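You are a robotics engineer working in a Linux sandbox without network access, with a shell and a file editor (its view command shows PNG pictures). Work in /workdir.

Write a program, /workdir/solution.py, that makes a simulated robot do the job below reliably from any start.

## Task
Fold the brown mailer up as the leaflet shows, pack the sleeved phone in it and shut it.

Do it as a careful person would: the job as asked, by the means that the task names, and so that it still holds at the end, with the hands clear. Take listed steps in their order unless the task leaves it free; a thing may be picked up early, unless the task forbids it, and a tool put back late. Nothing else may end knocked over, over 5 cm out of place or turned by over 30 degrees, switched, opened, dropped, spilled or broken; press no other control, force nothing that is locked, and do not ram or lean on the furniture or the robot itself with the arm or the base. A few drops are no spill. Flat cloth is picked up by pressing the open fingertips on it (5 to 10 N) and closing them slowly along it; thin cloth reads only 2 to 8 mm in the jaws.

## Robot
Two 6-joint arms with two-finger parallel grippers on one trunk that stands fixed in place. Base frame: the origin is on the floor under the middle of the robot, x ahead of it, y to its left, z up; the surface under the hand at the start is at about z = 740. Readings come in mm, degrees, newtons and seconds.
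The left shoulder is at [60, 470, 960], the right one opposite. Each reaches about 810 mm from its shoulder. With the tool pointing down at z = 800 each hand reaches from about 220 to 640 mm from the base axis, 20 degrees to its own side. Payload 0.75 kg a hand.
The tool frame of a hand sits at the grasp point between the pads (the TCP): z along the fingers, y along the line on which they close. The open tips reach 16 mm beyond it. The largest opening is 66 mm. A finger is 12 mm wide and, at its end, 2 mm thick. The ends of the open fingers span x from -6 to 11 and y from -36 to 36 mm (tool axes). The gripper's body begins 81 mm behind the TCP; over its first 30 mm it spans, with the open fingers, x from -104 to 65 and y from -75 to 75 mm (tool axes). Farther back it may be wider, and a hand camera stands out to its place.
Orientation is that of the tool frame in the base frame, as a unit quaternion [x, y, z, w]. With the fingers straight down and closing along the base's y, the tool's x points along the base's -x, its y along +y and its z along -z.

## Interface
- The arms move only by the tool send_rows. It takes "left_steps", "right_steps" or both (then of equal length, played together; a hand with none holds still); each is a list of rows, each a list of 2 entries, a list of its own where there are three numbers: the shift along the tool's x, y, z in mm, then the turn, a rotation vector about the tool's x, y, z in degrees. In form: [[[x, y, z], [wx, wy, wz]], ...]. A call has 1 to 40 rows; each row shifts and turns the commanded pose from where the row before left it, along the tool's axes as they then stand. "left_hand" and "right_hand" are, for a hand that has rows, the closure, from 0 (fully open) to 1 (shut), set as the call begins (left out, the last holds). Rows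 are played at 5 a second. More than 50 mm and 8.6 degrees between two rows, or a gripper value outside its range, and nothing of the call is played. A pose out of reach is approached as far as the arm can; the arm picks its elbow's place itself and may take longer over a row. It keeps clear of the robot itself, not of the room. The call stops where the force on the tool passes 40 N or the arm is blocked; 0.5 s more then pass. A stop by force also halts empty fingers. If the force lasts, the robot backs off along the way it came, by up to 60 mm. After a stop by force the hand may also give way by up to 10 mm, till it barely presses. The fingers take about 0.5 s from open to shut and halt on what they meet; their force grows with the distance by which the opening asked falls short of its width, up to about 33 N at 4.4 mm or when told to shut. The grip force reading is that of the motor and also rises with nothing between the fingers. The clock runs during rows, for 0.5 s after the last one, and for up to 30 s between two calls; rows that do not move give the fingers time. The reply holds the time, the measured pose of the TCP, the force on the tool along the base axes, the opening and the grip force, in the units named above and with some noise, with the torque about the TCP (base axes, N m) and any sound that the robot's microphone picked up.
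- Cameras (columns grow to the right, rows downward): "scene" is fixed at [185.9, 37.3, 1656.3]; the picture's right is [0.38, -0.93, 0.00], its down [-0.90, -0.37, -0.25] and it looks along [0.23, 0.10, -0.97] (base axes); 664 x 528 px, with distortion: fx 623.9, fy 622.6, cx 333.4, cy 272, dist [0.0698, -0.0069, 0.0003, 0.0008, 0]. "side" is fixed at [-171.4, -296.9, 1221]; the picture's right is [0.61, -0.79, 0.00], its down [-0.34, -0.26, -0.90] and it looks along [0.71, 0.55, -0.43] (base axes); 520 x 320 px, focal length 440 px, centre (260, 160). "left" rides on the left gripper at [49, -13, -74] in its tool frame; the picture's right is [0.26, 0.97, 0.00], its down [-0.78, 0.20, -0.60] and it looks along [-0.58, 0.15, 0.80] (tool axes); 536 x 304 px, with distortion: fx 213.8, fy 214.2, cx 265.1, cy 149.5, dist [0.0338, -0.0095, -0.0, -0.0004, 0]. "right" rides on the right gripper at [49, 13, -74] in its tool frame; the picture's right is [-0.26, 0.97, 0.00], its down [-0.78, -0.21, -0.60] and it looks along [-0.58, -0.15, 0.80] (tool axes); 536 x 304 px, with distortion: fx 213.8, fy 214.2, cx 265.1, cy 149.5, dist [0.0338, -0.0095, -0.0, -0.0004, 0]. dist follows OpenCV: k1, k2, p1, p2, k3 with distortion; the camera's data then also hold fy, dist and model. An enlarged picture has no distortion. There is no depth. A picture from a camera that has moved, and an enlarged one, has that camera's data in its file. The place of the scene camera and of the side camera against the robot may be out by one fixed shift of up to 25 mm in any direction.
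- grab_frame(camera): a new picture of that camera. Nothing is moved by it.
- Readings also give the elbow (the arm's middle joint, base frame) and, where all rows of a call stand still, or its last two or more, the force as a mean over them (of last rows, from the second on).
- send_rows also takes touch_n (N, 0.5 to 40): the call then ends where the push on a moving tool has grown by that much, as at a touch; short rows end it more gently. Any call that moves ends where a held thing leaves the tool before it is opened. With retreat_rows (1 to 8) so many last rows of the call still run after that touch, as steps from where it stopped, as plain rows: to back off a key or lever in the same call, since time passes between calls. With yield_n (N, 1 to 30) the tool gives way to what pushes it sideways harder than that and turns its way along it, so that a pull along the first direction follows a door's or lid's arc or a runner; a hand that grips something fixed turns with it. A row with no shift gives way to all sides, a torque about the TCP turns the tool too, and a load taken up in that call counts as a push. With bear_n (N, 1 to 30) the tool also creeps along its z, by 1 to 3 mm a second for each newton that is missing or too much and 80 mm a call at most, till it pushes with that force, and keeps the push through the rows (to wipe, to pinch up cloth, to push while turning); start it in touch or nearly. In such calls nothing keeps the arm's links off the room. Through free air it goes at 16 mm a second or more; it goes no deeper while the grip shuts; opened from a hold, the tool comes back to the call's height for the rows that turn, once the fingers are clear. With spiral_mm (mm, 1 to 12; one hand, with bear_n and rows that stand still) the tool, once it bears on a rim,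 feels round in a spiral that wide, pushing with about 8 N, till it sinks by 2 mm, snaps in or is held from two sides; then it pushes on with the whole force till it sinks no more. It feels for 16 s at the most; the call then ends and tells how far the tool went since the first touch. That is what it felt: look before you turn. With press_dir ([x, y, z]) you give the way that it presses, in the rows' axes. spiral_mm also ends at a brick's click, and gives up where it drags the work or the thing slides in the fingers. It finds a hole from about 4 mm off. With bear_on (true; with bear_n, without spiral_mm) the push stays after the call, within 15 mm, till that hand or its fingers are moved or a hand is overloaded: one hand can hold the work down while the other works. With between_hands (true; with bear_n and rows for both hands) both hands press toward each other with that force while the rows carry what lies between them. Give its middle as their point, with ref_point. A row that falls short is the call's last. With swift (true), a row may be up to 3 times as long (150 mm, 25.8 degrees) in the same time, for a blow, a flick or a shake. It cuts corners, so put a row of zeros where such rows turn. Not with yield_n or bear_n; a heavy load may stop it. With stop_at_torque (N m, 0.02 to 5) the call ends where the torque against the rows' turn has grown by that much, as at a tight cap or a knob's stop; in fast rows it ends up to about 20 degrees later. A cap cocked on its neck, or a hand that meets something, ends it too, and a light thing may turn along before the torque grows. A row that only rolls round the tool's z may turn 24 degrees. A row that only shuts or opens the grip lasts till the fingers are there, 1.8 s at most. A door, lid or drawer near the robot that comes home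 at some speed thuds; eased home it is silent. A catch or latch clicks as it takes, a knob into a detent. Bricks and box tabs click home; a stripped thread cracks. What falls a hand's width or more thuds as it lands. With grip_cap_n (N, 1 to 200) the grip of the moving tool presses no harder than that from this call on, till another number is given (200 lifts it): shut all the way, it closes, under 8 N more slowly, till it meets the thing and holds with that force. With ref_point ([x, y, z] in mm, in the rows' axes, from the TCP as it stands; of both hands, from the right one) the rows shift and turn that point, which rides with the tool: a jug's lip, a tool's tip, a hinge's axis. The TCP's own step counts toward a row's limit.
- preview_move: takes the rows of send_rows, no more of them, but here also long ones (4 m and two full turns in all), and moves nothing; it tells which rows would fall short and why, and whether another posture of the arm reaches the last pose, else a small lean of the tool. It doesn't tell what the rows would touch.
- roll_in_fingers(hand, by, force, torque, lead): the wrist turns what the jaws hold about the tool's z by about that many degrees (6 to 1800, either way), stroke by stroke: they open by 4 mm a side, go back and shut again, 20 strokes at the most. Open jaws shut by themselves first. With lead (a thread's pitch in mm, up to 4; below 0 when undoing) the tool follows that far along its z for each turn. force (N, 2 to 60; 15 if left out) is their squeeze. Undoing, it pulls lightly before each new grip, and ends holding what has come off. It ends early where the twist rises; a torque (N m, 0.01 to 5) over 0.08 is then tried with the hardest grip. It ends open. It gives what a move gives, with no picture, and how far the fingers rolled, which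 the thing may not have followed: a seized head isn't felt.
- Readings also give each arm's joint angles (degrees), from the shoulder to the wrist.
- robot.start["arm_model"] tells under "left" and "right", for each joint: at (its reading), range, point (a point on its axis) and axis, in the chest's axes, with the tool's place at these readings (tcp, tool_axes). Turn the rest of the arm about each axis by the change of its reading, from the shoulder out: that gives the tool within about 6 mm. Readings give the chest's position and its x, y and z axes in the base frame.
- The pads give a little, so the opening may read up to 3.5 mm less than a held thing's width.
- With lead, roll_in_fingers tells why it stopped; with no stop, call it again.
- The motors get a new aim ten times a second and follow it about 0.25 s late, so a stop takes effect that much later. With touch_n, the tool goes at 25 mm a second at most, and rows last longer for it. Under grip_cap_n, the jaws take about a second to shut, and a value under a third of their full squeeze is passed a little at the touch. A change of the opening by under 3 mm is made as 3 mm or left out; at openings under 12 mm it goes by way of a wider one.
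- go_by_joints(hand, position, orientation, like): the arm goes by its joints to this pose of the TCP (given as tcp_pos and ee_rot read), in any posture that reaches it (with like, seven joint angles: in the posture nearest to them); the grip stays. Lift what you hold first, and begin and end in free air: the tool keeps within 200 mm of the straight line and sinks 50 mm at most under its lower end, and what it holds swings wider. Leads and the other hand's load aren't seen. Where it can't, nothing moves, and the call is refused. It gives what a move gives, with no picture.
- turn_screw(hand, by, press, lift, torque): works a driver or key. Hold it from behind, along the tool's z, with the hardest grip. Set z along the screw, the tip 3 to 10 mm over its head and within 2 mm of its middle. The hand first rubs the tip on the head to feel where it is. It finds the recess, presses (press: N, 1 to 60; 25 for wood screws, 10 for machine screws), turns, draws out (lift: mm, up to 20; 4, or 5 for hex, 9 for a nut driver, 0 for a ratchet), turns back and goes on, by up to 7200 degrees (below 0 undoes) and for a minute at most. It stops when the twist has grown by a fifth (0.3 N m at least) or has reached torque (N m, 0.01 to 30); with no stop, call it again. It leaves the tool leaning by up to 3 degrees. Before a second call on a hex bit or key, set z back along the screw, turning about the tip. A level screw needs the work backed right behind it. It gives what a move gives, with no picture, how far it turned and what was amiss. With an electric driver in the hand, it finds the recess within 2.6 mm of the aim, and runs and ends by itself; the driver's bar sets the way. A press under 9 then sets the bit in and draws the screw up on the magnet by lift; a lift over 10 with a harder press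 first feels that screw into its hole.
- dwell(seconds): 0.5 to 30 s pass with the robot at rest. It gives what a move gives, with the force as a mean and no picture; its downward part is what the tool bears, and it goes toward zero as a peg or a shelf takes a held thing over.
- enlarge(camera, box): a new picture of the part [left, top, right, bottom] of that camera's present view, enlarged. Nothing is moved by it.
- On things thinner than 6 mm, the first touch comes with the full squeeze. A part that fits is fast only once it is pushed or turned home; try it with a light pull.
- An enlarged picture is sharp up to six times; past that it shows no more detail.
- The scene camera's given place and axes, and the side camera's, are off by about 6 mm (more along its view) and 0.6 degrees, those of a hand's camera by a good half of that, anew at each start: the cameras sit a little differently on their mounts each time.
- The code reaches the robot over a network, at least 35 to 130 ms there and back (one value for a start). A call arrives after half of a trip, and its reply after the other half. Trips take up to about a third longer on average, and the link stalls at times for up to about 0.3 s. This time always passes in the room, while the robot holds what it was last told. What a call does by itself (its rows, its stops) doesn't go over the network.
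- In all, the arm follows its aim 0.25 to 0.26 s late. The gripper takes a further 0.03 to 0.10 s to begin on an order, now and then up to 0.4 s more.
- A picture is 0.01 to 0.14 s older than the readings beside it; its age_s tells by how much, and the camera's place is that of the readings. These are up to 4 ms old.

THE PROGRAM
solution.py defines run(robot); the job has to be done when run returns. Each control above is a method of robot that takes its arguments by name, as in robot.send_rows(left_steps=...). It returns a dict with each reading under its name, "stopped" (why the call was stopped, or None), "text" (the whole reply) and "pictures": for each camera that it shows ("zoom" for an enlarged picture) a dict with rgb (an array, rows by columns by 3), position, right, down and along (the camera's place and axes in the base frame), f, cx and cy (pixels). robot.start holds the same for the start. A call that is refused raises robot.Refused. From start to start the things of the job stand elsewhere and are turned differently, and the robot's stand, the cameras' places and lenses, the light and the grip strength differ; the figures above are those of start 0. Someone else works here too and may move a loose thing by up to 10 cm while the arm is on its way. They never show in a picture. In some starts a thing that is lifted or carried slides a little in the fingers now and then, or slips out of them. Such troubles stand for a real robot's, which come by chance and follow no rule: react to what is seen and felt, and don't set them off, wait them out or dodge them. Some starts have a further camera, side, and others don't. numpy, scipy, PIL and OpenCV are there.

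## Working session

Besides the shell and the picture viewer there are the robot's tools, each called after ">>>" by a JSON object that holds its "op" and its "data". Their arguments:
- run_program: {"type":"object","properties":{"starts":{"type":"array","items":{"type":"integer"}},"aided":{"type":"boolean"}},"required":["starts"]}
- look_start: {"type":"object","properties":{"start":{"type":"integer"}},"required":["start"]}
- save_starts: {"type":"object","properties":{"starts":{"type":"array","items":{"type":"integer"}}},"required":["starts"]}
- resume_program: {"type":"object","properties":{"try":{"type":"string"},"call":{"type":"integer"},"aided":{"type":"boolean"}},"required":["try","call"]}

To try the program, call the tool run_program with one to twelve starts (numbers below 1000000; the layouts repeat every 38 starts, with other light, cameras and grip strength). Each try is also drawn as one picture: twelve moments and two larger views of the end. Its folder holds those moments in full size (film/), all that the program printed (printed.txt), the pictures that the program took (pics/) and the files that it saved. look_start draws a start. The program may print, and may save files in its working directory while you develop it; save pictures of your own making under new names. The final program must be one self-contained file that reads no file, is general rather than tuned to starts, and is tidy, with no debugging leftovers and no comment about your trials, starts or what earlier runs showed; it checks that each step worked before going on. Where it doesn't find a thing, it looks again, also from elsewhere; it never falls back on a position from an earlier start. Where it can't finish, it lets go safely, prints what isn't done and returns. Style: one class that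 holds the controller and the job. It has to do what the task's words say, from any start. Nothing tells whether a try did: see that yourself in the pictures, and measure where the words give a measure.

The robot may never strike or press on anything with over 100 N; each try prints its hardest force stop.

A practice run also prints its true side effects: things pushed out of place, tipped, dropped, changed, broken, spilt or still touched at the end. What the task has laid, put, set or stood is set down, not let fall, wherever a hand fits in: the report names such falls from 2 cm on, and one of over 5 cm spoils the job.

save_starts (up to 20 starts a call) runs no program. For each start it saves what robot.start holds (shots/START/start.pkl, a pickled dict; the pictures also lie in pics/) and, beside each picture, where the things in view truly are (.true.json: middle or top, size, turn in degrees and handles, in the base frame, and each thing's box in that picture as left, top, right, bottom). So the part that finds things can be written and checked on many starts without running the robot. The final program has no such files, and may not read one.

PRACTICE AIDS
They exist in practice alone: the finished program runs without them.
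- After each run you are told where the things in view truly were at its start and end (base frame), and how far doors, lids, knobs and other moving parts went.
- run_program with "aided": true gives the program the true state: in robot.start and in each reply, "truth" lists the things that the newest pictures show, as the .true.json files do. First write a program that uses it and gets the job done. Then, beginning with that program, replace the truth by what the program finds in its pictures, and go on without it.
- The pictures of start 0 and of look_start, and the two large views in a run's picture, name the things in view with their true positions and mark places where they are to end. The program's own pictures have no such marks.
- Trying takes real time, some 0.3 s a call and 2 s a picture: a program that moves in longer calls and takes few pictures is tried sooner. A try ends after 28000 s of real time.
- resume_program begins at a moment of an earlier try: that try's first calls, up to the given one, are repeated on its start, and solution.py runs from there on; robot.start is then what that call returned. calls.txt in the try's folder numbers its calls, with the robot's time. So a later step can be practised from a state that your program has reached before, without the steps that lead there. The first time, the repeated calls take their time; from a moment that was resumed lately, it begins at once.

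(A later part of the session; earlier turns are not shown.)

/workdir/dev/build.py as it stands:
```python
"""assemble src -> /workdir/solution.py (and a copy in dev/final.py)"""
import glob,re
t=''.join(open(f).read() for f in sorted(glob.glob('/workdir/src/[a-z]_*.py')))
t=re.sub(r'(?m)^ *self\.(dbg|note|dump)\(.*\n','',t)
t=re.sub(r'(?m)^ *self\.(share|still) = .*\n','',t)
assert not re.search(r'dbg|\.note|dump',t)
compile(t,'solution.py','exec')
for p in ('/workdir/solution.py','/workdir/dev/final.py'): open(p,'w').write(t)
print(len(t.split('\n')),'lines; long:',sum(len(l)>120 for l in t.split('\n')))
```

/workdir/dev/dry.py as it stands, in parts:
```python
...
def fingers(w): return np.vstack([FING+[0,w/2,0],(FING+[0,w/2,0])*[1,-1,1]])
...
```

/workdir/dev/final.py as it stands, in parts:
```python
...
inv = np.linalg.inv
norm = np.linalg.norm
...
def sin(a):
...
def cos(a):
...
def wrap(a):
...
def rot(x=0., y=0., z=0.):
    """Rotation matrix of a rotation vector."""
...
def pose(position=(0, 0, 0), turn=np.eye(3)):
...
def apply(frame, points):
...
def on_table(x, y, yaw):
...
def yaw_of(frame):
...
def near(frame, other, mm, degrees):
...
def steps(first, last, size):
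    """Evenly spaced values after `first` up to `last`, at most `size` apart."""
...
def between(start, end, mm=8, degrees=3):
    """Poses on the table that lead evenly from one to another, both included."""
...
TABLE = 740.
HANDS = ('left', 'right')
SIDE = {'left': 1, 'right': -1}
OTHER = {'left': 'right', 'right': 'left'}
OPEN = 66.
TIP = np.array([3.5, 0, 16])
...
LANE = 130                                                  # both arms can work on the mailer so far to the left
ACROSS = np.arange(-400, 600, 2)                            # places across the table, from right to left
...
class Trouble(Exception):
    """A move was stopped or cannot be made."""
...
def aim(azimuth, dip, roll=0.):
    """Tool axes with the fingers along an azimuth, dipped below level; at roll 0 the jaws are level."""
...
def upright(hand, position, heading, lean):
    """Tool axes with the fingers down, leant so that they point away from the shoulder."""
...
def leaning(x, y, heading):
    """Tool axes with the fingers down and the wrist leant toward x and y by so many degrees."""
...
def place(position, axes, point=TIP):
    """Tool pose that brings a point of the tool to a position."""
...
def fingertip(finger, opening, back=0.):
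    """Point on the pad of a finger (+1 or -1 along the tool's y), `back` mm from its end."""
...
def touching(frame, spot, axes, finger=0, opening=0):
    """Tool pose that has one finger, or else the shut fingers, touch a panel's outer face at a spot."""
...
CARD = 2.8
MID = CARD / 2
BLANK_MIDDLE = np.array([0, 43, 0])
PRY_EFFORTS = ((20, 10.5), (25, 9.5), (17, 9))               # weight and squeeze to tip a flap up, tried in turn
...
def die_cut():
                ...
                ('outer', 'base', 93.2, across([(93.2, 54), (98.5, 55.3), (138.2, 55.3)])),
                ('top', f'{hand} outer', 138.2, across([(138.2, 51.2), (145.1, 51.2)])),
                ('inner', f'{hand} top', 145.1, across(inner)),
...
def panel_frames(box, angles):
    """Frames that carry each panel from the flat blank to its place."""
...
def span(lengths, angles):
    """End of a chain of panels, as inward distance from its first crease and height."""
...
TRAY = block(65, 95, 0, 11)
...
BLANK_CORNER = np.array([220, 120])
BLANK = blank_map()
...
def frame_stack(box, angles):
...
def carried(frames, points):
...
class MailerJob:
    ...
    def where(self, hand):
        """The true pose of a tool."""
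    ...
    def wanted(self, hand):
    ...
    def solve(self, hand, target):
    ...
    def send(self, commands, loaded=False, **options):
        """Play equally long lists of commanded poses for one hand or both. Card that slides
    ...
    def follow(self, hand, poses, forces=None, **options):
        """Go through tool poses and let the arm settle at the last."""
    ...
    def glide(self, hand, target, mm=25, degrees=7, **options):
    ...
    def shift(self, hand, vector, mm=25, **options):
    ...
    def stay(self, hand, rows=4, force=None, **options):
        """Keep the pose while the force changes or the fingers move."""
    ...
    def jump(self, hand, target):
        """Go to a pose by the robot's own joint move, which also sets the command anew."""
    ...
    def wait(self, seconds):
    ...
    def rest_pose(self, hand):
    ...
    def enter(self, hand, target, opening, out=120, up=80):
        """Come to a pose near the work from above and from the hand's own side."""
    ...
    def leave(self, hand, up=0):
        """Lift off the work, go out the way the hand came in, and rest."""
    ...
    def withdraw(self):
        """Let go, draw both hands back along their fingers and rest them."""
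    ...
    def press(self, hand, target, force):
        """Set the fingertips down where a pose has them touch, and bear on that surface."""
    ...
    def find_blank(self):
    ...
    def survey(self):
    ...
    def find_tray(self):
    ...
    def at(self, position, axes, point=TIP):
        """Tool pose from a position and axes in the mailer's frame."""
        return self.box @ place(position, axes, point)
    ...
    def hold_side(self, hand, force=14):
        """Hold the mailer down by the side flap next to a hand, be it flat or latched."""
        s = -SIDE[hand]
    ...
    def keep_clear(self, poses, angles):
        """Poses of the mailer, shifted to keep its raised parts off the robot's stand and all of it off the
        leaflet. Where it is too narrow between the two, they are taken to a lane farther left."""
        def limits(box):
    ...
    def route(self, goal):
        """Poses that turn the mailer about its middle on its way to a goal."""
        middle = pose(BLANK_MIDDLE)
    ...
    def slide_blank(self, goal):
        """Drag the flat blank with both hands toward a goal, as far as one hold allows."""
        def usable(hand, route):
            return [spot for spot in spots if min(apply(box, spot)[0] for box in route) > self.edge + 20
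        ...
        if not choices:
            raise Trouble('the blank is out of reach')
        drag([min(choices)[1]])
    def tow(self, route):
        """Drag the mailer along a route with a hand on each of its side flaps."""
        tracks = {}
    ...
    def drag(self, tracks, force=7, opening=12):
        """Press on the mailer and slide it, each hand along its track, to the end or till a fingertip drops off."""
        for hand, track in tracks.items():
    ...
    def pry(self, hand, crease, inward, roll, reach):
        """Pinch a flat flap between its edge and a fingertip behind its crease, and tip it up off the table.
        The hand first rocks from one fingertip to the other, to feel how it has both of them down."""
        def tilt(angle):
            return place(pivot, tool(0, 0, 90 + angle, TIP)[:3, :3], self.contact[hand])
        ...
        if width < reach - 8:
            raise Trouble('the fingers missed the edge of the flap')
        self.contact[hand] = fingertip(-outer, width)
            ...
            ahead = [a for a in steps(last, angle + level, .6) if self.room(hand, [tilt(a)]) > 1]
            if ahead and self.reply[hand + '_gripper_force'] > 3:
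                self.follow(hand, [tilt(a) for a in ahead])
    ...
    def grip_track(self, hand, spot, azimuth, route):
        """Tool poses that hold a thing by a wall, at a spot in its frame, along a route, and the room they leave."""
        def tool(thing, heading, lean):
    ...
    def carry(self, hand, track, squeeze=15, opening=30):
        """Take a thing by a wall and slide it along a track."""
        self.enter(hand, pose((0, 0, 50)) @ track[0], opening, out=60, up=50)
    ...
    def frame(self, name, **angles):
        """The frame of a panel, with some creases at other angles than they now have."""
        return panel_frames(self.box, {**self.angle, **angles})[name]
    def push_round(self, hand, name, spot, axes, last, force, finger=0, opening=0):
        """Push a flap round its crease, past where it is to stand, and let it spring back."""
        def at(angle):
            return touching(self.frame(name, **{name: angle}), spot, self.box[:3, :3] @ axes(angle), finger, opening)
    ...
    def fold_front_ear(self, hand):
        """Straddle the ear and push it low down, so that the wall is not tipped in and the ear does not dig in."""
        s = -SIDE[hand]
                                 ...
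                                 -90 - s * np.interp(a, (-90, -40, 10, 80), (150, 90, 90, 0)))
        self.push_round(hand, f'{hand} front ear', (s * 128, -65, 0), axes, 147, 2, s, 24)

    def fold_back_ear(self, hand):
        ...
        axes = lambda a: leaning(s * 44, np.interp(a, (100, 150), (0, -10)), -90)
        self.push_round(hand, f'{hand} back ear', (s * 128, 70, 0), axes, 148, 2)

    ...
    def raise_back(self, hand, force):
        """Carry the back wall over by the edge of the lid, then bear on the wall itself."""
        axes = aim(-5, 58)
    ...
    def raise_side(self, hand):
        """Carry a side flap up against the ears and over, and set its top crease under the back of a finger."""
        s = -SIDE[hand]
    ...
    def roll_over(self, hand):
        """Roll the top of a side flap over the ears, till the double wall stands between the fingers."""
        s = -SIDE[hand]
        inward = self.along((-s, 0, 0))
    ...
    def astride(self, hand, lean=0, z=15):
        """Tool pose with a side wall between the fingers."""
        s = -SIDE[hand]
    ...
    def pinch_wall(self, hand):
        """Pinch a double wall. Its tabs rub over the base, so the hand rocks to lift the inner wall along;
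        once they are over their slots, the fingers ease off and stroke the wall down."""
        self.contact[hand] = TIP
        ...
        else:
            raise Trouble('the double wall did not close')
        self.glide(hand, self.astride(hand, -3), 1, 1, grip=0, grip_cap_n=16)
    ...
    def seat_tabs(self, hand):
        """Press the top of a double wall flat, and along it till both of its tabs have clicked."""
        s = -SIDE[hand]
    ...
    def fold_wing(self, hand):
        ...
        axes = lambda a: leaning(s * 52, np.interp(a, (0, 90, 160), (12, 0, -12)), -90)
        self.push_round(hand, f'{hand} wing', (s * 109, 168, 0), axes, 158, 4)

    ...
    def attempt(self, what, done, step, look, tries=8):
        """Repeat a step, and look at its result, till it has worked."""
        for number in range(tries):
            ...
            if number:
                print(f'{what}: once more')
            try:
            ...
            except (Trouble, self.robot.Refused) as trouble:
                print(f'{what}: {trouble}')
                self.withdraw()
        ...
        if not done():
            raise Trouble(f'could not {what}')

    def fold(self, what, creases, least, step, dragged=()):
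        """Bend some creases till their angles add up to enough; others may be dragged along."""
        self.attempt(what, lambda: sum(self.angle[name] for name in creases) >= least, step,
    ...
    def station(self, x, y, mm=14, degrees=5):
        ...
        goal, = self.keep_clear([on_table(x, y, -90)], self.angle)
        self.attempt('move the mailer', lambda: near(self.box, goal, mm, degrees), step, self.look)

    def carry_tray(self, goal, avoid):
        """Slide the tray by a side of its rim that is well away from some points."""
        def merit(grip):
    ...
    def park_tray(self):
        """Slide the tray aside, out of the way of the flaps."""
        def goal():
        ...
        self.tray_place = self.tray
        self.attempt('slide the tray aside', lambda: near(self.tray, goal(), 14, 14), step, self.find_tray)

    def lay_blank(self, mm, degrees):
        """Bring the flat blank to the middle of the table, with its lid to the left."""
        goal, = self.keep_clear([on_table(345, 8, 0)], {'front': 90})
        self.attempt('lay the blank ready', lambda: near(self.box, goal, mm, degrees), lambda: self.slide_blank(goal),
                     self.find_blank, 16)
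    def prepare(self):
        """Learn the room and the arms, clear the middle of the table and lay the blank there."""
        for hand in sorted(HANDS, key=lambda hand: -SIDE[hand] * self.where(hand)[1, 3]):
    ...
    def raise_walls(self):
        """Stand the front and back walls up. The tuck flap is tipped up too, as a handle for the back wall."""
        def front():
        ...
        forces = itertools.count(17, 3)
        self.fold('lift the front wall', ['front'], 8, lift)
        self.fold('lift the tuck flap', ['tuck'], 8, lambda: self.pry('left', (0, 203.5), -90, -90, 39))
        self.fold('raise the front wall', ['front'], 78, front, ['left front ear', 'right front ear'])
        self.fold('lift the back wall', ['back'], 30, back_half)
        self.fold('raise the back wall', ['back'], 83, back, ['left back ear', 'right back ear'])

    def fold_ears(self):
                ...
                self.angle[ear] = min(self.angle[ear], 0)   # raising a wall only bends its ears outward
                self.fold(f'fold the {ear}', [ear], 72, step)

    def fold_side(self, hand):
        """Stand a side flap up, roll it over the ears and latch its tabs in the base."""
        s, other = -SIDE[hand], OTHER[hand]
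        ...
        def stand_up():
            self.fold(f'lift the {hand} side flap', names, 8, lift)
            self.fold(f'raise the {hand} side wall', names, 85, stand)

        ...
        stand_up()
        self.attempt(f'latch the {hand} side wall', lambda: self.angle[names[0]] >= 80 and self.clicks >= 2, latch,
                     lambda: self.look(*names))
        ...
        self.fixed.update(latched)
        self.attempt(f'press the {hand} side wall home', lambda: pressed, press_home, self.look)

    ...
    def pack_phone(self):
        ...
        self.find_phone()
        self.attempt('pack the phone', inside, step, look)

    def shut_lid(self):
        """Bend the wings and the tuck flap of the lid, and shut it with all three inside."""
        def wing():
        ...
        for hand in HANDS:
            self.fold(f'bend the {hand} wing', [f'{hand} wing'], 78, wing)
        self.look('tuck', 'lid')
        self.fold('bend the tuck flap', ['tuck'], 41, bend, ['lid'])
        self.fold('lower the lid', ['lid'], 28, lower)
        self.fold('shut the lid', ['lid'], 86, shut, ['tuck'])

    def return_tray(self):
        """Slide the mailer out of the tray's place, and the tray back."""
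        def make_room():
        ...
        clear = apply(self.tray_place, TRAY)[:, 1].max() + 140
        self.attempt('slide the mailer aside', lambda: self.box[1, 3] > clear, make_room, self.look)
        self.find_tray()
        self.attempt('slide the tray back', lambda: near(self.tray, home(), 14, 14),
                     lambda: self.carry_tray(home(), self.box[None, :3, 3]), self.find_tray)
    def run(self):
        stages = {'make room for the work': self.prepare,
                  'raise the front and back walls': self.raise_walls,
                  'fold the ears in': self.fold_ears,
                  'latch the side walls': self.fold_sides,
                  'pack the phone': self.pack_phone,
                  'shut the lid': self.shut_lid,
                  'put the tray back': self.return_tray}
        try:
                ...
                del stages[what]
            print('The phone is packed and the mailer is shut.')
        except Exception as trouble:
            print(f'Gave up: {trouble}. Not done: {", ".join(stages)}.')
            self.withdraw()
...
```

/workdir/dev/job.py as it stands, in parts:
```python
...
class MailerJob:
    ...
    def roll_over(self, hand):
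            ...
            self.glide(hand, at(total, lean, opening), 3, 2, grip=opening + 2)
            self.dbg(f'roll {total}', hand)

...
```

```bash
    """The edges of the mailer that stand out in a view: for each sample its panel, its place on the
    panel, its pixel, the way out across it, and whether more card lies behind it."""
    eye, own = frame[:3, 3], frames[EDGE_PANEL]
    local = np.einsum('nji,nj->ni', own[:, :3, :3], eye - own[:, :3, 3]) - EDGE_POINT
    upper = (local[:, 2] > MID) != ((local * EDGE_NORMAL).sum(1) > 0)
    points = EDGE_POINT + np.outer(upper, (0, 0, CARD))
    places, within = carried(own, points), carried(own, EDGE_POINT - 3 * EDGE_NORMAL + (0, 0, MID))
    rays, along = places - eye, carried(own, points + np.cross(EDGE_NORMAL, (0, 0, 1))) - places
    out = np.cross(rays, along)
    out *= (np.sign((out * (places - within)).sum(1)) / norm(out, axis=1))[:, None]
    gap = np.min([(first_hit(frames, eye, rays + out * mm) - 1) * norm(rays, axis=1) for mm in (1, 4.5)], axis=0)
    pixels = project(view, places, frame)
    tangent = project(view, places + along, frame) - pixels
    across = np.c_[tangent[:, 1], -tangent[:, 0]] / (norm(tangent, axis=1, keepdims=True) + 1e-9)
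    across *= np.sign((across * (project(view, places + out, frame) - pixels)).sum(1))[:, None]
    keep = (gap > 5) & (pixels > 3).all(1) & (pixels < np.array(view.kinds.shape[::-1]) - 4).all(1)
    return EDGE_PANEL[keep], points[keep], pixels[keep], across[keep], np.isfinite(gap[keep])


def edge_offsets(view, pixels, across, inner, reach):
    """How far across each expected edge the picture has one, in pixels, how clearly, and whether nothing hides it."""
    if not len(pixels):
        return inner, inner, inner
    ticks = np.arange(-reach - 3, reach + 3.1, .5)
    spots = pixels[:, None] + across[:, None] * ticks[:, None]
    rgb, kinds = sample(view.rgb, spots), sample(view.kinds, spots, smooth=False)
    red, light = rgb[..., 0] - rgb[..., 1], rgb.sum(2)
    level = light[:, 4:-8] + light[:, 8:-4] + 60
    outline = (red[:, 4:-8] - red[:, 8:-4]) / level * 25 * is_kind(kinds[:, 12:], 'table')
    shading = abs(light[:, 4:-8] - light[:, 8:-4]) / level * 6 * is_kind(kinds[:, 12:], 'card')
    strength = np.where(inner[:, None], shading, outline) * is_kind(kinds[:, :-12], 'card')
    ticks, rows = ticks[6:-6], np.arange(len(pixels))
    peak = np.clip(np.argmax(strength / (1 + (ticks / reach) ** 2), axis=1), 1, len(ticks) - 2)
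    before, at, after = (strength[rows, peak + i] for i in (-1, 0, 1))
    fine = np.clip((before - after) / np.minimum(before - 2 * at + after, -1e-6), -1, 1) / 4
    return ticks[peak] + fine, np.clip(2 * at - .3, 0, 1), is_kind(kinds[:, [0, -1]], 'card', 'table').all(1)


def fit(views, box, angles, slack, reaches):
    """Move the mailer, its creases and the cameras till the model's edges lie on those in the views. The slack
    tells how far 'box' and 'camera' (mm, degrees) and each named crease may be off. Gives the box,
    the angles, the cameras' frames and the share of the unhidden outline that was found in place."""
    def state(x):
        moves = x[3 + len(creases):].reshape(-1, 6)
        return (box @ pose((x[0], x[1], 0), rot(z=x[2])),
                {**angles, **{name: angles[name] + change for name, change in zip(creases, x[3:])}},
                [view.frame @ pose(move[:3], rot(*move[3:])) for view, move in zip(views, moves)])

    def misses(x):
        *shape, cameras = state(x)
        frames = frame_stack(*shape)
        return np.concatenate([((project(view, carried(frames[panels], points), camera) - targets) * across).sum(1)
                               for view, camera, (panels, points, targets, across, *_) in zip(views, cameras, edges)])

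    creases = [name for name in slack if name in PANELS]
    sigma = np.r_[np.array(slack['box'])[[0, 0, 1]], [slack[name] for name in creases],
                  np.tile(np.repeat(slack['camera'], 3), len(views))]
    x = np.zeros(len(sigma))
    for reach in reaches:
        *shape, cameras = state(x)
        edges = []
        for view, camera in zip(views, cameras):
            panels, points, pixels, across, inner = contour(view, camera, frame_stack(*shape))
            offsets, clear, shown = edge_offsets(view, pixels, across, inner, reach)
            edges.append((panels, points, pixels + across * offsets[:, None], across, clear, inner, shown & ~inner))
        clear, inner, outline = (np.concatenate([edge[i] for edge in edges]) for i in (4, 5, 6))
        miss = misses(x)
        slopes = np.array([(misses(x + step) - miss) / .01 for step in np.eye(len(x)) * .01]).T
        change = np.zeros(len(x))
        for _ in range(5):
            weights = clear * np.where(inner, .3, 1) / (1 + ((miss + slopes @ change) * 4 / reach) ** 2) / reach
            change = -np.linalg.solve(slopes.T @ (slopes * weights[:, None]) + np.diag(sigma ** -2.),
                                      slopes.T @ (weights * miss) + x / sigma ** 2)
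        x += change
    return (*state(x), ((abs(misses(x)) < 1.2) & (clear > .2) & outline).sum() / max(120, outline.sum()))
E
cat > src/c_motion.py <<'E'


class MailerJob:
    """The controller of both arms and the job that they do."""

    def __init__(self, robot):
        self.robot = robot
        self.reply = robot.start
        self.zero = {h: np.zeros(6) for h in HANDS}         # true joint angles minus their readings
        self.mount = dict(CAMERA_MOUNT)                     # each hand's camera in its tool frame
        self.command = {}                                   # the pose that each arm was last told
        self.goal = {}                                      # the joint angles that it is meant to have
        self.heading = {}                                   # the way that each joint last turned
        self.force = {}                                     # the force that each tool is meant to push with
        self.contact = {h: TIP for h in HANDS}              # the point of each tool that pushes
        self.gate = {h: None for h in HANDS}                # the way out for a hand that is at work
        for hand in HANDS:
            self.adopt(hand)
        self.surveys = []                                   # places of the blank, and the hands' shots of it
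        self.scene_frame = None                             # where the scene camera truly is
        self.overview = None                                # its newest view
        self.edge = 270                                     # where the table begins
        self.far = np.full(len(ACROSS), 520)                # how far ahead it is free
        self.box = self.tray = self.phone = None            # where the things were last seen
        self.tray_place, self.tray_moved = None, False      # where the tray belongs
        self.angle = dict.fromkeys(PANELS, 0.)              # the angle of each panel's crease
        self.fixed = {'base'}                               # panels that can turn no more
        self.clicks = 0                                     # tabs that were heard to latch
        self.slips = 0                                      # vain tries to tip the present flap up

    # ------------------------------------------------------------ moving the arms

    def opening(self, hand):
        return self.reply[hand + '_opening']

    def read_pose(self, hand):
        return pose(self.reply[hand + '_tcp_pos'], Rotation.from_quat(self.reply[hand + '_ee_rot']).as_matrix())

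    def joints(self, hand):
        """The true joint angles of an arm."""
        return joints_for(hand, self.read_pose(hand)) + self.zero[hand]

    def where(self, hand):
        """The true pose of a tool."""
        return tool_pose(hand, self.joints(hand))

    def wanted(self, hand):
        """The pose that a tool is meant to have."""
        return tool_pose(hand, self.goal[hand])

    def holding(self, hand):
        """The command that a stop leaves behind: the one that holds the sagging arm where it is."""
        q = self.joints(hand)
        return tool_pose(hand, q - self.zero[hand] + overdrive(hand, q, 0, NO_FORCE, TIP))

    def adopt(self, hand):
        """Go on from the measured pose."""
        self.command[hand], self.goal[hand] = self.holding(hand), self.joints(hand)
        self.heading[hand], self.force[hand] = np.zeros(6), NO_FORCE

    def solve(self, hand, target):
        q = joints_for(hand, target)
        if leeway(q) < 0:
            raise Trouble(f'a joint of the {hand} arm would pass its range')
        return q

    def room(self, hand, poses):
        """How far some tool poses keep from the ends of the joints' ranges, the stand and the leaflet."""
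        least = np.inf
        for target in poses:
            x, _, z = apply(target, GRIPPER).T
            stand = np.maximum(x - STAND_FRONT, z - STAND_TOP).min()
            leaflet = (self.far.min() + LEAFLET_LEAN * (z - TABLE) - x).min()
            try:
                least = min(least, leeway(joints_for(hand, target)), stand / 2, leaflet / 2)
            except Trouble:
                return -99
        return least

    def commands(self, hand, path, forces=None):
        """The poses to command for a path of joint angles, pushing with the given forces (base axes)."""
        poses = []
        for q, force in zip(path, forces or [self.force[hand]] * len(path)):
            if abs(q - self.goal[hand]).max() > 60:
                raise Trouble(f'the {hand} wrist would flip')
            self.heading[hand] = np.clip(self.heading[hand] + (q - self.goal[hand]) / .04, -1, 1)
            self.goal[hand], self.force[hand] = q, np.asarray(force, float)
            extra = overdrive(hand, q, self.heading[hand], self.force[hand], self.contact[hand])
            poses.append(tool_pose(hand, q - self.zero[hand] + extra))
        return poses

    def take_rows(self, todo):
        """As many rows as one call takes toward some commanded poses, and the pose that each row leads to."""
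        rows, origin = {hand + '_steps': [] for hand in todo[0]}, []
        for index, poses in enumerate(todo):
            changes = [inv(self.command[hand]) @ poses[hand] for hand in poses]
            parts = max(math.ceil(max(norm(c[:3, 3]) / 49, norm(rotvec(c[:3, :3])) / 8.5, 1)) for c in changes)
            if len(origin) + parts > 40:
                break
            origin += [index] * parts
            for (hand, target), change in zip(poses.items(), changes):
                shift, turn = change[:3, 3] / parts, rotvec(change[:3, :3]) / parts
                rows[hand + '_steps'] += [[(rot(*turn * i).T @ shift).tolist(), turn.tolist()] for i in range(parts)]
                self.command[hand] = target
        return rows, origin

    def send(self, commands, loaded=False, **options):
        """Play equally long lists of commanded poses for one hand or both. Card that slides
        out of the jaws ends a call; unless the hand is loaded, the move then goes on."""
        todo = [dict(zip(commands, poses)) for poses in zip(*commands.values())]
        while todo:
            rows, origin = self.take_rows(todo)
            self.reply = self.robot.send_rows(**rows, **options)
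            self.clicks += str(self.reply.get('heard')).count('click')
            cause = self.reply['stopped'] or next((key for key in self.reply if 'out of reach' in key), None)
            if not cause:
                todo = todo[origin[-1] + 1:]
            elif 'left the tool' in cause and not loaded:
                row = re.search(r'row (\d+)', cause)
                done = origin[min(int(row[1]), len(origin)) - 1] if row else origin[-1]
                todo = [{**self.command, **poses} for poses in todo[done:]]
                self.command = {hand: self.holding(hand) for hand in HANDS}
            else:
                for hand in HANDS:
                    self.adopt(hand)
                raise Trouble(cause)

    def play(self, hand, path, forces=None, grip=None, **options):
        """Go through joint angles, one a row; `grip` sets the opening."""
        if grip is not None:
            options[hand + '_hand'] = 1 - grip / OPEN
        self.send({hand: self.commands(hand, path, forces)}, **options)

    def follow(self, hand, poses, forces=None, **options):
        """Go through tool poses and let the arm settle at the last."""
        path = [self.solve(hand, target) for target in poses]
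        self.play(hand, path + path[-1:], forces and forces + forces[-1:], **options)

    def glide(self, hand, target, mm=25, degrees=7, **options):
        """Go straight to a pose, by so much a row."""
        self.follow(hand, line(self.wanted(hand), target, mm, degrees), **options)

    def shift(self, hand, vector, mm=25, **options):
        self.glide(hand, pose(vector) @ self.wanted(hand), mm, **options)

    def back_off(self, hand, distance, mm):
        """Draw a hand back along its fingers."""
        self.shift(hand, -distance * self.wanted(hand)[:3, 2], mm)

    def stay(self, hand, rows=4, force=None, **options):
        """Keep the pose while the force changes or the fingers move."""
        before = self.force[hand]
        after = before if force is None else np.array(force, float)
        forces = [before + (after - before) * min(1, (i + 1) / 3) for i in range(rows)]
        self.play(hand, [self.goal[hand]] * rows, forces, **options)

    def bear(self, hand, force, rows=4, **options):
        """Push with a force from where the hand has come to rest."""
        self.goal[hand] = self.joints(hand)
        self.stay(hand, rows, force, **options)

    def press(self, hand, target, force):
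        """Set the fingertips down where a pose has them touch, and bear on that surface."""
        self.glide(hand, above(target, 6), 10)
        self.glide(hand, above(target, -2), 2)
        for _ in range(3):
            self.bear(hand, (0, 0, -force))
            if self.reply[hand + '_ft_force'][2] > force + 2:
                break

    def bend(self, hand, poses, forces, calls, **options):
        """Follow poses against a load, in several calls, and make up for the arm's give after each.
        Gives the shift that was needed for that."""
        extra = np.zeros(3)
        for part in np.array_split(np.arange(len(poses)), calls):
            self.follow(hand, [pose(extra) @ poses[i] for i in part], [forces[i] for i in part], **options)
            short = apply(poses[part[-1]], self.contact[hand]) - apply(self.where(hand), self.contact[hand])
            extra = np.clip(extra + .7 * short, -10, 10)
            self.dbg('bend', hand)
        return extra

    def creep(self, hand, target, mm, degrees, force, calls, **options):
        """Go straight to a pose with a steady push, making up for the arm's give."""
        way = line(self.wanted(hand), target, mm, degrees)
        self.bend(hand, way, [force] * len(way), calls, **options)

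    def swing(self, hand, target, **options):
        """Go to a pose by the joints, through free air."""
        start, end = self.goal[hand], self.solve(hand, target)
        count = max(1, math.ceil((abs(end - start) / (6, 6, 6, 10, 8, 12)).max()))
        path = [start + (end - start) * t for t in steps(0, count, 1) / count] + [end]
        self.play(hand, path, [NO_FORCE] * len(path), **options)

    def jump(self, hand, target):
        """Go to a pose by the robot's own joint move, which also sets the command anew."""
        q = self.solve(hand, target)
        command = tool_pose(hand, q - self.zero[hand])
        self.reply = self.robot.go_by_joints(
            hand=hand, position=command[:3, 3].tolist(),
            orientation=Rotation.from_matrix(command[:3, :3]).as_quat().tolist(),
            like=np.insert(q - self.zero[hand], 2, 0).tolist())
        self.adopt(hand)
        self.command[hand], self.goal[hand] = command, q

    def wait(self, seconds):
        self.reply = self.robot.dwell(seconds=seconds)

    def rest_pose(self, hand):
        """Out of the scene camera's way, with the hand's camera on the middle of the table."""
        return facing(np.array([240., 300 * SIDE[hand], 950]), (365, 0, 780), 0)

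    def set_gate(self, hand, out, up, target=None):
        """Put a hand's way out above a pose, or else its own, and to its own side."""
        self.gate[hand] = pose((0, out * SIDE[hand], up)) @ (self.wanted(hand) if target is None else target)

    def enter(self, hand, target, opening, out=120, up=80):
        """Come to a pose near the work from above and from the hand's own side."""
        self.set_gate(hand, out, up, target)
        self.swing(hand, self.gate[hand], grip=opening)
        self.glide(hand, target)
        if self.gate[OTHER[hand]] is None:
            self.check_still()

    def leave(self, hand, up=0):
        """Lift off the work, go out by the gate, and rest."""
        if up:
            self.stay(hand, 3, NO_FORCE)
            self.shift(hand, (0, 0, up), 12)
        if self.gate[hand] is not None:
            self.glide(hand, self.gate[hand])
            self.gate[hand] = None
        self.contact[hand] = TIP
        self.swing(hand, self.rest_pose(hand), grip=OPEN)
        self.jump(hand, self.rest_pose(hand))

    def withdraw(self):
        """Let go, draw both hands back along their fingers and rest them."""
        for hand in sorted(HANDS, key=lambda hand: -self.where(hand)[2, 3]):
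            self.gate[hand] = None
            if norm(self.where(hand)[:3, 3] - self.rest_pose(hand)[:3, 3]) < 25:
                continue
            try:
                self.bear(hand, NO_FORCE, grip=min(OPEN, self.opening(hand) + 12), grip_cap_n=FULL_SQUEEZE)
                self.back_off(hand, 50, 10)
                self.shift(hand, (0, 90 * SIDE[hand], 70))
            except (Trouble, self.robot.Refused) as trouble:
                print(f'drawing the {hand} hand back: {trouble}')
            with suppress(self.robot.Refused):
                self.jump(hand, self.rest_pose(hand))
            self.contact[hand] = TIP
E
cat > src/d_look.py <<'E'

    # ------------------------------------------------------------ looking

    def take(self, name, reply, key):
        """A view from a picture of a camera, with the camera where it truly is."""
        picture = reply['pictures'][key]
        view = make_view(picture, camera_frame(picture))
        if name in HANDS:
            view.readings = joints_for(name, view.frame @ inv(CAMERA_MOUNT[name]))
            view.frame = tool_pose(name, view.readings + self.zero[name]) @ self.mount[name]
        elif self.scene_frame is not None:
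            view.frame = self.scene_frame
        return view

    def view(self, name):
        view = self.take(name, self.robot.grab_frame(camera=name), name)
        if name == 'scene':
            self.overview = view
        return view

    def close_view(self, hand, point, half_width):
        """An enlarged view of the surroundings of a point."""
        picture = self.robot.start['pictures'][hand]
        x, y, depth = apply(inv(self.where(hand) @ self.mount[hand]), point)
        size, scale = np.array(picture['rgb'].shape[1::-1]), picture['f'] / depth
        half = np.minimum(scale * half_width * np.array([1, .8]), size / 2)
        middle = np.clip((picture['cx'] + scale * x, picture['cy'] + scale * y), half, size - half)
        box = np.r_[middle - half, middle + half].astype(int).tolist()
        return self.take(hand, self.robot.enlarge(camera=hand, box=box), 'zoom')

    def view_down(self, spot, height):
        """A view from the right hand, held over a spot on the table."""
        x, y = spot
        position = np.array([np.clip(x - 35, 270, 410), min(y, -110), TABLE + height])
        self.swing('right', facing(position, (x, y, TABLE), 0), grip=OPEN)
        self.stay('right', 2)
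        view = self.view('right')
        self.leave('right')
        return view

    def find_blank(self):
        """Find the flat blank anywhere on the table: from above, else with the hands' cameras."""
        slack = {'box': (20, 5), 'camera': (.1, .01)}
        for name in ('scene',) + HANDS:
            view = self.view(name)
            box, quality = search(view, mailer_solids({}), ('card',), on_table(380, 60, 0), 360, range(0, 360, 4), 6)
            if quality > .35:
                self.box, *_, share = fit([view], box, self.angle, slack, (8, 4, 2, 2))
                if share > .35:
                    return view
        raise Trouble('the blank was not found')

    def survey(self):
        """Photograph the flat blank from many postures, and learn from that where the arms and cameras truly are."""
        for _ in range(3):
            self.find_blank()
            before = self.box
            shots = {hand: self.photograph(hand) for hand in HANDS}
            scene = self.find_blank()
            if norm(self.box[:3, 3] - before[:3, 3]) < 3 and min(map(len, shots.values())) >= 3:
                self.surveys.append((before, shots))
                self.adjust(scene)
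                return
        raise Trouble('the cameras could not be matched to the blank')

    def photograph(self, hand):
        """A hand's joint readings and its camera's frame over the blank, from each posture that shows enough of it."""
        s, centre, shots = SIDE[hand], apply(self.box, BLANK_MIDDLE), []
        anchor = np.array([np.clip(centre[0], 330, 390), s * np.clip(s * centre[1], 30, 230), TABLE])
        slack = {'box': (.01, .01), 'camera': (20, 6)}
        for azimuth, dip, roll in SURVEY:
            position = anchor - aim(-s * azimuth, dip)[:, 2] * (140 + .4 * norm(anchor - centre))
            target = facing(position, centre, s * roll)
            if self.room(hand, [target]) > 3:
                self.swing(hand, target)
                self.stay(hand, 1)
                view = self.view(hand)
                view.frame = sight(view, self.box)
                _, _, (frame,), share = fit([view], self.box, self.angle, slack, (16, 8, 4, 2, 2, 2))
                self.note('shot', hand, share)
                if share > .75:
                    shots.append((view.readings, inv(self.box) @ frame))
        self.leave(hand)
        return shots

    def adjust(self, scene):
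        """Solve for the zeros of the joints, the mounts of the hands' cameras and the places of the surveyed
        blanks. The last of those then tells where the scene camera is."""
        def unpack(x):
            arms = dict(zip(HANDS, x[:24].reshape(2, 12)))
            moves = zip(self.surveys, x[24:].reshape(-1, 3))
            return ({hand: arm[:6] for hand, arm in arms.items()},
                    {hand: CAMERA_MOUNT[hand] @ pose(arm[6:9], rot(*arm[9:])) for hand, arm in arms.items()},
                    [box @ pose((a, b, 0), rot(z=c)) for (box, _), (a, b, c) in moves])

        def misses(x):
            zeros, mounts, boxes = unpack(x)
            rows = [.4 * x / sigma]
            for (box, (_, shots)), hand in itertools.product(zip(boxes, self.surveys), HANDS):
                for q, frame in shots[hand]:
                    seen, expected = box @ frame, tool_pose(hand, q + zeros[hand]) @ mounts[hand]
                    rows += [apply(seen - expected, (0, 0, 110)), 2 * rotvec(seen[:3, :3] @ expected[:3, :3].T)]
            return np.concatenate(rows)

        sigma = np.array(([.5, .7, .7, 2, 2, 2] + [2.5] * 3 + [.3] * 3) * 2 + [30, 30, 5] * len(self.surveys))
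        result = least_squares(misses, np.zeros(len(sigma)), loss='soft_l1', f_scale=1.5, x_scale=sigma)
        self.note('adjust', result.fun[len(sigma):].std(), result.x)
        zeros, self.mount, (*_, box) = unpack(result.x)
        for hand in HANDS:
            self.goal[hand] = self.goal[hand] + zeros[hand] - self.zero[hand]
        self.zero = zeros
        scene.frame = camera_frame(self.robot.start['pictures']['scene'])
        seen, _ = search(scene, mailer_solids({}), ('card',), box, 90, range(-4, 5), 3)
        seen, *_ = fit([scene], seen, self.angle, {'box': (20, 5), 'camera': (.1, .01)}, (6, 3, 2))
        scene.frame = box @ inv(seen) @ scene.frame
        slack = {'box': (.01, .01), 'camera': (15, .6)}
        self.box, _, (self.scene_frame,), _ = fit([scene], box, self.angle, slack, (3, 2, 2))

    def find_limits(self):
        """Learn where the table begins, and where the leaflet stands on it."""
        view, xs = self.view('scene'), np.arange(420, 760, 2)
        nearby = table_map(view, range(160, 320, 4), range(-260, 460, 4))
        self.edge = 160 + 4 * np.argmax(is_kind(nearby, 'table').sum(1) > 25)
        paper = np.uint8(is_kind(table_map(view, xs, ACROSS), 'paper'))
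        for x, y, _ in apply(self.box, EDGE_POINT):         # the blurred edge of the card has the hue of paper
            cv2.circle(paper, (round((y - ACROSS[0]) / 2), round((x - xs[0]) / 2)), 4, 0, -1)
        paper = cv2.morphologyEx(paper, cv2.MORPH_OPEN, square(3))
        count, labels, stats, _ = cv2.connectedComponentsWithStats(cv2.dilate(paper, square(9)))
        taken = np.zeros_like(paper)
        taken[-1] = 1
        for label in range(1, count):
            if stats[label, cv2.CC_STAT_AREA] > 2400:
                cv2.fillConvexPoly(taken, cv2.convexHull(cv2.findNonZero(paper & (labels == label))), 1)
        self.far = xs[cv2.dilate(taken, np.ones((1, 13), np.uint8)).argmax(0)]

    def find_thing(self, name, solid, kinds, height):
        """Find a thing on the table: from above, else with the right hand's camera from
        several places. Given a height, the hand then measures its place from there."""
        for y in (None, -330, -200, -60, 100):
            view = self.view('scene') if y is None else self.view_down((380, y), 240)
            found, quality = search(view, [solid], kinds, on_table(380, -150, 0), 360, range(0, 180, 6), 6)
            if quality > .3 and height:
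                view = self.view_down(found[:2, 3], height)
                found, quality = search(view, [solid], kinds, found, 80, range(-90, 90, 4), 4)
            self.note(name, found[:2, 3], yaw_of(found), quality)
            if quality > .3:
                return search(view, [solid], kinds, found, 6, range(-4, 5), 1)[0]
        raise Trouble(f'the {name} was not found')

    def find_tray(self):
        self.tray = self.find_thing('tray', TRAY, ('tray',) + PHONE_KINDS, 230)

    def find_phone(self, height=None):
        self.phone = self.find_thing('phone', PHONE, PHONE_KINDS, height)

    def look(self, *creases):
        """Find the mailer's place and the angles of its creases anew; the named ones may have turned far.
        It is sought where it was, then farther and farther off, and at last with the hands' cameras."""
        free = [hand for hand in HANDS if self.gate[hand] is None]
        shapes = [self.angle] + [{**self.angle, name: angle} for name in creases[:1] for angle in (45, 88)]
        searches = [('scene', 0, 0), ('scene', 132, 40)] + [(camera, 320, 180) for camera in ['scene'] + free]
        for camera, reach, turn in searches:
            box, first = self.box, self.view(camera)
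            if reach:
                finds = [search(first, mailer_solids(shape), ('card',), box, reach, range(-turn, turn + 1, 4), 4)
                         for shape in shapes]
                box, _ = max(finds, key=lambda find: find[1])
            views = [first] + [self.close_view(hand, apply(box, (0, 40, 50)), 230) for hand in free]
            box, angles = bend_to_match(views, box, self.angle, creases)
            flat = {name for name, frame in panel_frames(box, angles).items() if frame[2, 2] > .998}
            slack = {name: 10 if name in creases else .5 if name in flat else 3
                     for name in PANELS if name not in self.fixed}
            slack.update(box=(8, 4), camera=(1, .25))
            box, angles, _, share = fit(views, box, angles, slack, (8, 5, 3, 2, 2))
            self.share = share
            if share > (.75 if reach else .85):
                self.box, self.angle = box, angles
                return
        raise Trouble('the mailer was not found')

    def check_still(self):
        """Make sure that nothing has been moved since the last look from above."""
        before, now = self.overview, self.view('scene')
        things = is_kind(before.kinds, 'card', 'tray', *PHONE_KINDS)
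        bare = is_kind(now.kinds, 'table', 'tray') & (now.kinds != before.kinds) & (now.rgb[..., 1] > .6 * now.bright)
        count = cv2.erode(np.uint8(things & bare), square(4)).sum()
        self.still = count
        if count > 80:
            raise Trouble('something was moved meanwhile')
E
```

```text
(no output)
```

```bash
cd /workdir; grep -n "self.opening" src_ctx16b/*.py; cat > src/e_ops.py <<'E'

    # ------------------------------------------------------------ holding and sliding things

    def at(self, position, axes, point=TIP):
        """Tool pose from a position and axes in the mailer's frame."""
        return self.box @ place(position, axes, point)

    def along(self, vector):
        """A vector or axes of the mailer's frame in base axes."""
        return self.box[:3, :3] @ np.asarray(vector, float)

    def frame(self, name, **angles):
        """The frame of a panel, with some creases at other angles than they now have."""
        return panel_frames(self.box, {**self.angle, **angles})[name]

    def latched(self, hand):
        return f'{hand} outer' in self.fixed

    def hold(self, hand, position, axes, opening=OPEN, force=14):
        """Hold the mailer down with the fingertips, at a position in its frame."""
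        corners = [np.array([u, v * (opening / 2 + 2), TIP[2]]) for u in (-2.5, 9.5) for v in (-1, 1)]
        low = min((axes @ corner)[2] for corner in corners)
        self.contact[hand] = np.mean([corner for corner in corners if (axes @ corner)[2] < low + .1], axis=0)
        target = self.at(position, axes, self.contact[hand])
        self.enter(hand, above(target, 50), opening)
        self.press(hand, target, force)

    def hold_side(self, hand):
        """Hold the mailer down by the side flap next to a hand, be it flat or latched."""
        s = END[hand]
        self.hold(hand, (s * 88, 0, RIM) if self.latched(hand) else (s * 112, 0, CARD), aim(90 + s * 90, 45), 40)

    def keep_clear(self, poses, angles):
        """Poses of the mailer, shifted to keep its raised parts off the robot's stand and all of it off the
        leaflet. Where it is too narrow between the two, they are taken to a lane farther left."""
        def limits(box):
            x, y, z = apply(box, outline).T
            most = (np.interp(y, ACROSS, self.far) + LEAFLET_LEAN * (z - TABLE) - x).min() - 10
            return (STAND_FRONT - 4 - x[z > TABLE + 20]).max(initial=-200), most

        def aside(lane):
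            return [pose((0, max(0, lane - box[1, 3]), 0)) @ box for box in poses]

        def cost(lane):
            return lane + 20 * max(0, *(least - most for least, most in map(limits, aside(lane))))

        outline = carried(frame_stack(np.eye(4), angles)[EDGE_PANEL], EDGE_POINT)
        rightmost = round(min(LANE, *(box[1, 3] for box in poses)))
        poses = aside(min(range(LANE, rightmost - 11, -10), key=cost))
        return [pose((max(least, min(0, most)), 0, 0)) @ box for box, (least, most) in zip(poses, map(limits, poses))]

    def route(self, goal):
        """Poses that turn the mailer about its middle on its way to a goal."""
        middle = pose(BLANK_MIDDLE)
        poses = self.keep_clear([p @ inv(middle) for p in between(self.box @ middle, goal @ middle)], self.angle)
        legs = [(a, b) for a, b in zip([self.box] + poses, poses + [goal]) if not near(a, b, 1, .2)]
        return [self.box] + [p for a, b in legs for p in between(a, b, 12, 4)[1:]]

    def best_lean(self, hand, spot, route):
        """The lean of a hand that leaves most room while it stays on a spot of the mailer, and that room."""
        probes = np.linspace(0, len(route) - 1, 4).astype(int)
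        rooms = {lean: min(12, self.room(hand, self.finger_track(hand, spot, route, lean, probes)))
                 for lean in (8, 16, 26, 36)}
        return max(rooms.items(), key=lambda item: item[1])

    def finger_track(self, hand, spot, route, lean=None, picks=None):
        """Tool poses that keep the fingertips on a spot of the mailer along a route, or some picks of it."""
        lean = lean or self.best_lean(hand, spot, route)[0]
        boxes, midway = route if picks is None else [route[i] for i in picks], yaw_of(route[len(route) // 2])
        places = [(apply(box, spot), wrap(yaw_of(box) - midway)) for box in boxes]
        return [place(position, upright(hand, position, heading, lean)) for position, heading in places]

    def slide_blank(self, goal):
        """Drag the flat blank with both hands toward a goal, as far as one hold allows.
        Where only one hand reaches it, that hand pulls it closer."""
        def usable(hand):
            return [spot for spot in spots if min(apply(box, spot)[0] for box in route) > self.edge + 20
                    and self.best_lean(hand, spot, route)[1] > 5]

        def drag(holds):
            self.drag({hand: self.finger_track(hand, spot, route) for hand, spot in holds})

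        inside = cv2.erode(np.uint8(BLANK > 0), square(57), borderValue=0)
        spots = [(x, y, CARD) for x in range(-168, 169, 28) for y in range(-84, 226, 28)
                 if inside[2 * (y + BLANK_CORNER[1]), 2 * (x + BLANK_CORNER[0])]]
        whole, turn = self.route(goal), abs(wrap(yaw_of(goal) - yaw_of(self.box)))
        for part in np.array([1, .7, .4, .2]) * min(1, 75 / max(1, turn)):
            route = whole[:max(2, round(part * len(whole)))]
            middle = route[len(route) // 2]
            gaps = {pair: apply(middle, pair[0]) - apply(middle, pair[1])
                    for pair in itertools.product(*map(usable, HANDS))}
            pairs = [(min(gap[1], 280) - .5 * abs(gap[0]), pair) for pair, gap in gaps.items() if gap[1] > 200]
            if pairs:
                drag(zip(HANDS, max(pairs)[1]))
                return
        route = self.route(pose(apply(goal, BLANK_MIDDLE) - apply(self.box, BLANK_MIDDLE)) @ self.box)
        choices = [(norm(spot - BLANK_MIDDLE), (hand, spot)) for hand in HANDS for spot in usable(hand)]
        if not choices:
            raise Trouble('the blank is out of reach')
        drag([min(choices)[1]])

    def tow(self, route):
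        """Drag the mailer along a route with a hand on each of its side flaps."""
        tracks = {}
        for hand, s in END.items():
            spot = (s * 88, -6, 52) if self.latched(hand) else (s * 112, -6, 7)
            ways = [[box @ place(spot, aim(90 + s * turn, 44)) for box in route] for turn in (90, 110, 130)]
            tracks[hand] = max(ways, key=lambda track: min(4, self.room(hand, track)))
        self.drag(tracks, 9, 0)

    def drag(self, tracks, force=7, opening=12):
        """Press on the mailer and slide it, each hand along its track, to the end or till a fingertip drops off."""
        def height(hand):
            return apply(self.where(hand), TIP)[2]

        for hand, track in tracks.items():
            self.contact[hand] = TIP
            self.enter(hand, above(track[0], 30), opening, out=50, up=60)
            self.press(hand, track[0], force)
        for first in range(0, min(map(len, tracks.values())) - 1, 6):
            commands, heights = {}, {hand: height(hand) for hand in tracks}
            for hand, track in tracks.items():
                lift = heights[hand] - apply(track[first], TIP)[2]
                poses = [above(target, lift) for target in track[first:first + 7]]
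                moves = np.diff([p[:3, 3] for p in poses], axis=0)
                forces = [force * (.6 * move / max(1, norm(move)) - (0, 0, 1)) for move in moves]
                path = [self.solve(hand, p) for p in poses[1:]]
                commands[hand] = self.commands(hand, path + path[-1:], forces + forces[-1:])
            self.send(commands)
            if any(height(hand) < heights[hand] - 2 for hand in tracks):
                break
        self.dbg('dragged', 'left')
        self.dbg('dragged', 'right')
        for hand in tracks:
            self.set_gate(hand, 50, 90)
            self.leave(hand, up=25)

    def grip_track(self, hand, spot, azimuth, route):
        """Tool poses that hold a thing by a wall, at a spot in its frame, along a route, and the room they leave."""
        def tool(thing, heading, lean):
            position = apply(thing, spot)
            return place(position, upright(hand, position, yaw_of(thing) + heading, lean))

        tracks = [[tool(thing, azimuth + turn, lean) for thing in route] for lean in (0, 6, 12) for turn in (0, 180)]
        return max(((track, min(12, self.room(hand, track))) for track in tracks), key=lambda way: way[1])

    def carry(self, hand, track, squeeze=15, opening=30):
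        """Take a thing by a wall and slide it along a track."""
        self.enter(hand, above(track[0], 50), opening, out=60, up=50)
        self.glide(hand, track[0], 10)
        self.stay(hand, 7, grip=0, grip_cap_n=squeeze)
        self.dbg('gripped', hand)
        self.follow(hand, track)
        self.stay(hand, 4, grip=opening - 6, grip_cap_n=FULL_SQUEEZE)
        self.shift(hand, (0, 0, 50), 12)
        self.set_gate(hand, 80, 50)
        self.leave(hand)

    def carry_tray(self, goal, avoid):
        """Slide the tray by a side of its rim that is well away from some points."""
        def merit(grip):
            spot = apply(self.tray, grip[0])
            return min(norm(avoid[:, :2] - spot[:2], axis=1).min(), 40) + grip[1] / 6 - .05 * spot[1]

        grips = [((x * 63, y * 93, 5.5), 90 * abs(x)) for x, y in ((1, 0), (-1, 0), (0, 1), (0, -1))]
        track, _ = self.grip_track('right', *max(grips, key=merit), between(self.tray, goal))
        self.carry('right', track, 30, 24)

    # ------------------------------------------------------------ bending flaps

    def pry(self, hand, crease, inward, roll, width):
        """Pinch a flat flap between its edge and a fingertip behind its crease, and tip it up off the table.
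        `crease` is a point on the crease, and `inward` the azimuth from the flap's edge toward it.
        The hand first rocks from one fingertip to the other, to feel how it has both of them down."""
        def tilt(angle):
            return place(pivot, self.along(aim(inward, 90 + angle, roll)), self.contact[hand])

        def heights():
            return apply(self.where(hand), [fingertip(finger, opening) for finger in (inner, -inner)])[:, 2]

        def gripping():
            return self.reply[hand + '_gripper_force'] > 3

        way = np.array([cos(inward), sin(inward), 0])
        inner, opening = np.sign(aim(inward, 90, roll)[:, 1] @ way), width + 11
        weight, squeeze = PRY_EFFORTS[self.slips % len(PRY_EFFORTS)]
        self.slips += 1
        self.contact[hand] = fingertip(inner, opening)
        start = self.at((*crease, CARD) + 4 * way, aim(inward, 91, roll), self.contact[hand])
        self.enter(hand, above(start, 30), opening, out=60)
        self.press(hand, start, 16)
        self.dbg('pressed', hand)
        pivot, inner_height = apply(self.wanted(hand), self.contact[hand]), heights()[0]
        self.follow(hand, [above(tilt(a), opening * sin(max(0, -4 - a))) for a in steps(1, -8, 1.5)])
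        touch_heights, level = (inner_height, heights()[1]), -8
        for _ in range(2):
            level -= math.degrees((np.diff(heights() - touch_heights)[0] + .2) / opening)
            self.glide(hand, tilt(level), 2, 1)
        self.stay(hand, 9, self.along(3 * way - (0, 0, weight)), grip=width - 12, grip_cap_n=squeeze)
        self.dbg('pinched', hand)
        if self.opening(hand) < width - 8:
            raise Trouble('the fingers missed the edge of the flap')
        self.contact[hand] = fingertip(inner, self.opening(hand))
        last = level + 3
        self.follow(hand, [tilt(a) for a in steps(level, last, .3)])
        self.dbg('lifted', hand)
        for angle, seconds in ((23, 4), (31, 9)):
            ahead = [a for a in steps(last, angle + level, .6) if self.room(hand, [tilt(a)]) > 1]
            if ahead and gripping():
                self.follow(hand, [tilt(a) for a in ahead])
                self.dbg('lifted', hand)
                self.wait(seconds)
                last = ahead[-1]
        if gripping():
            self.slips = 0
        self.dbg('held', hand)
        self.follow(hand, [tilt(a) for a in steps(last, last / 2, 2)])
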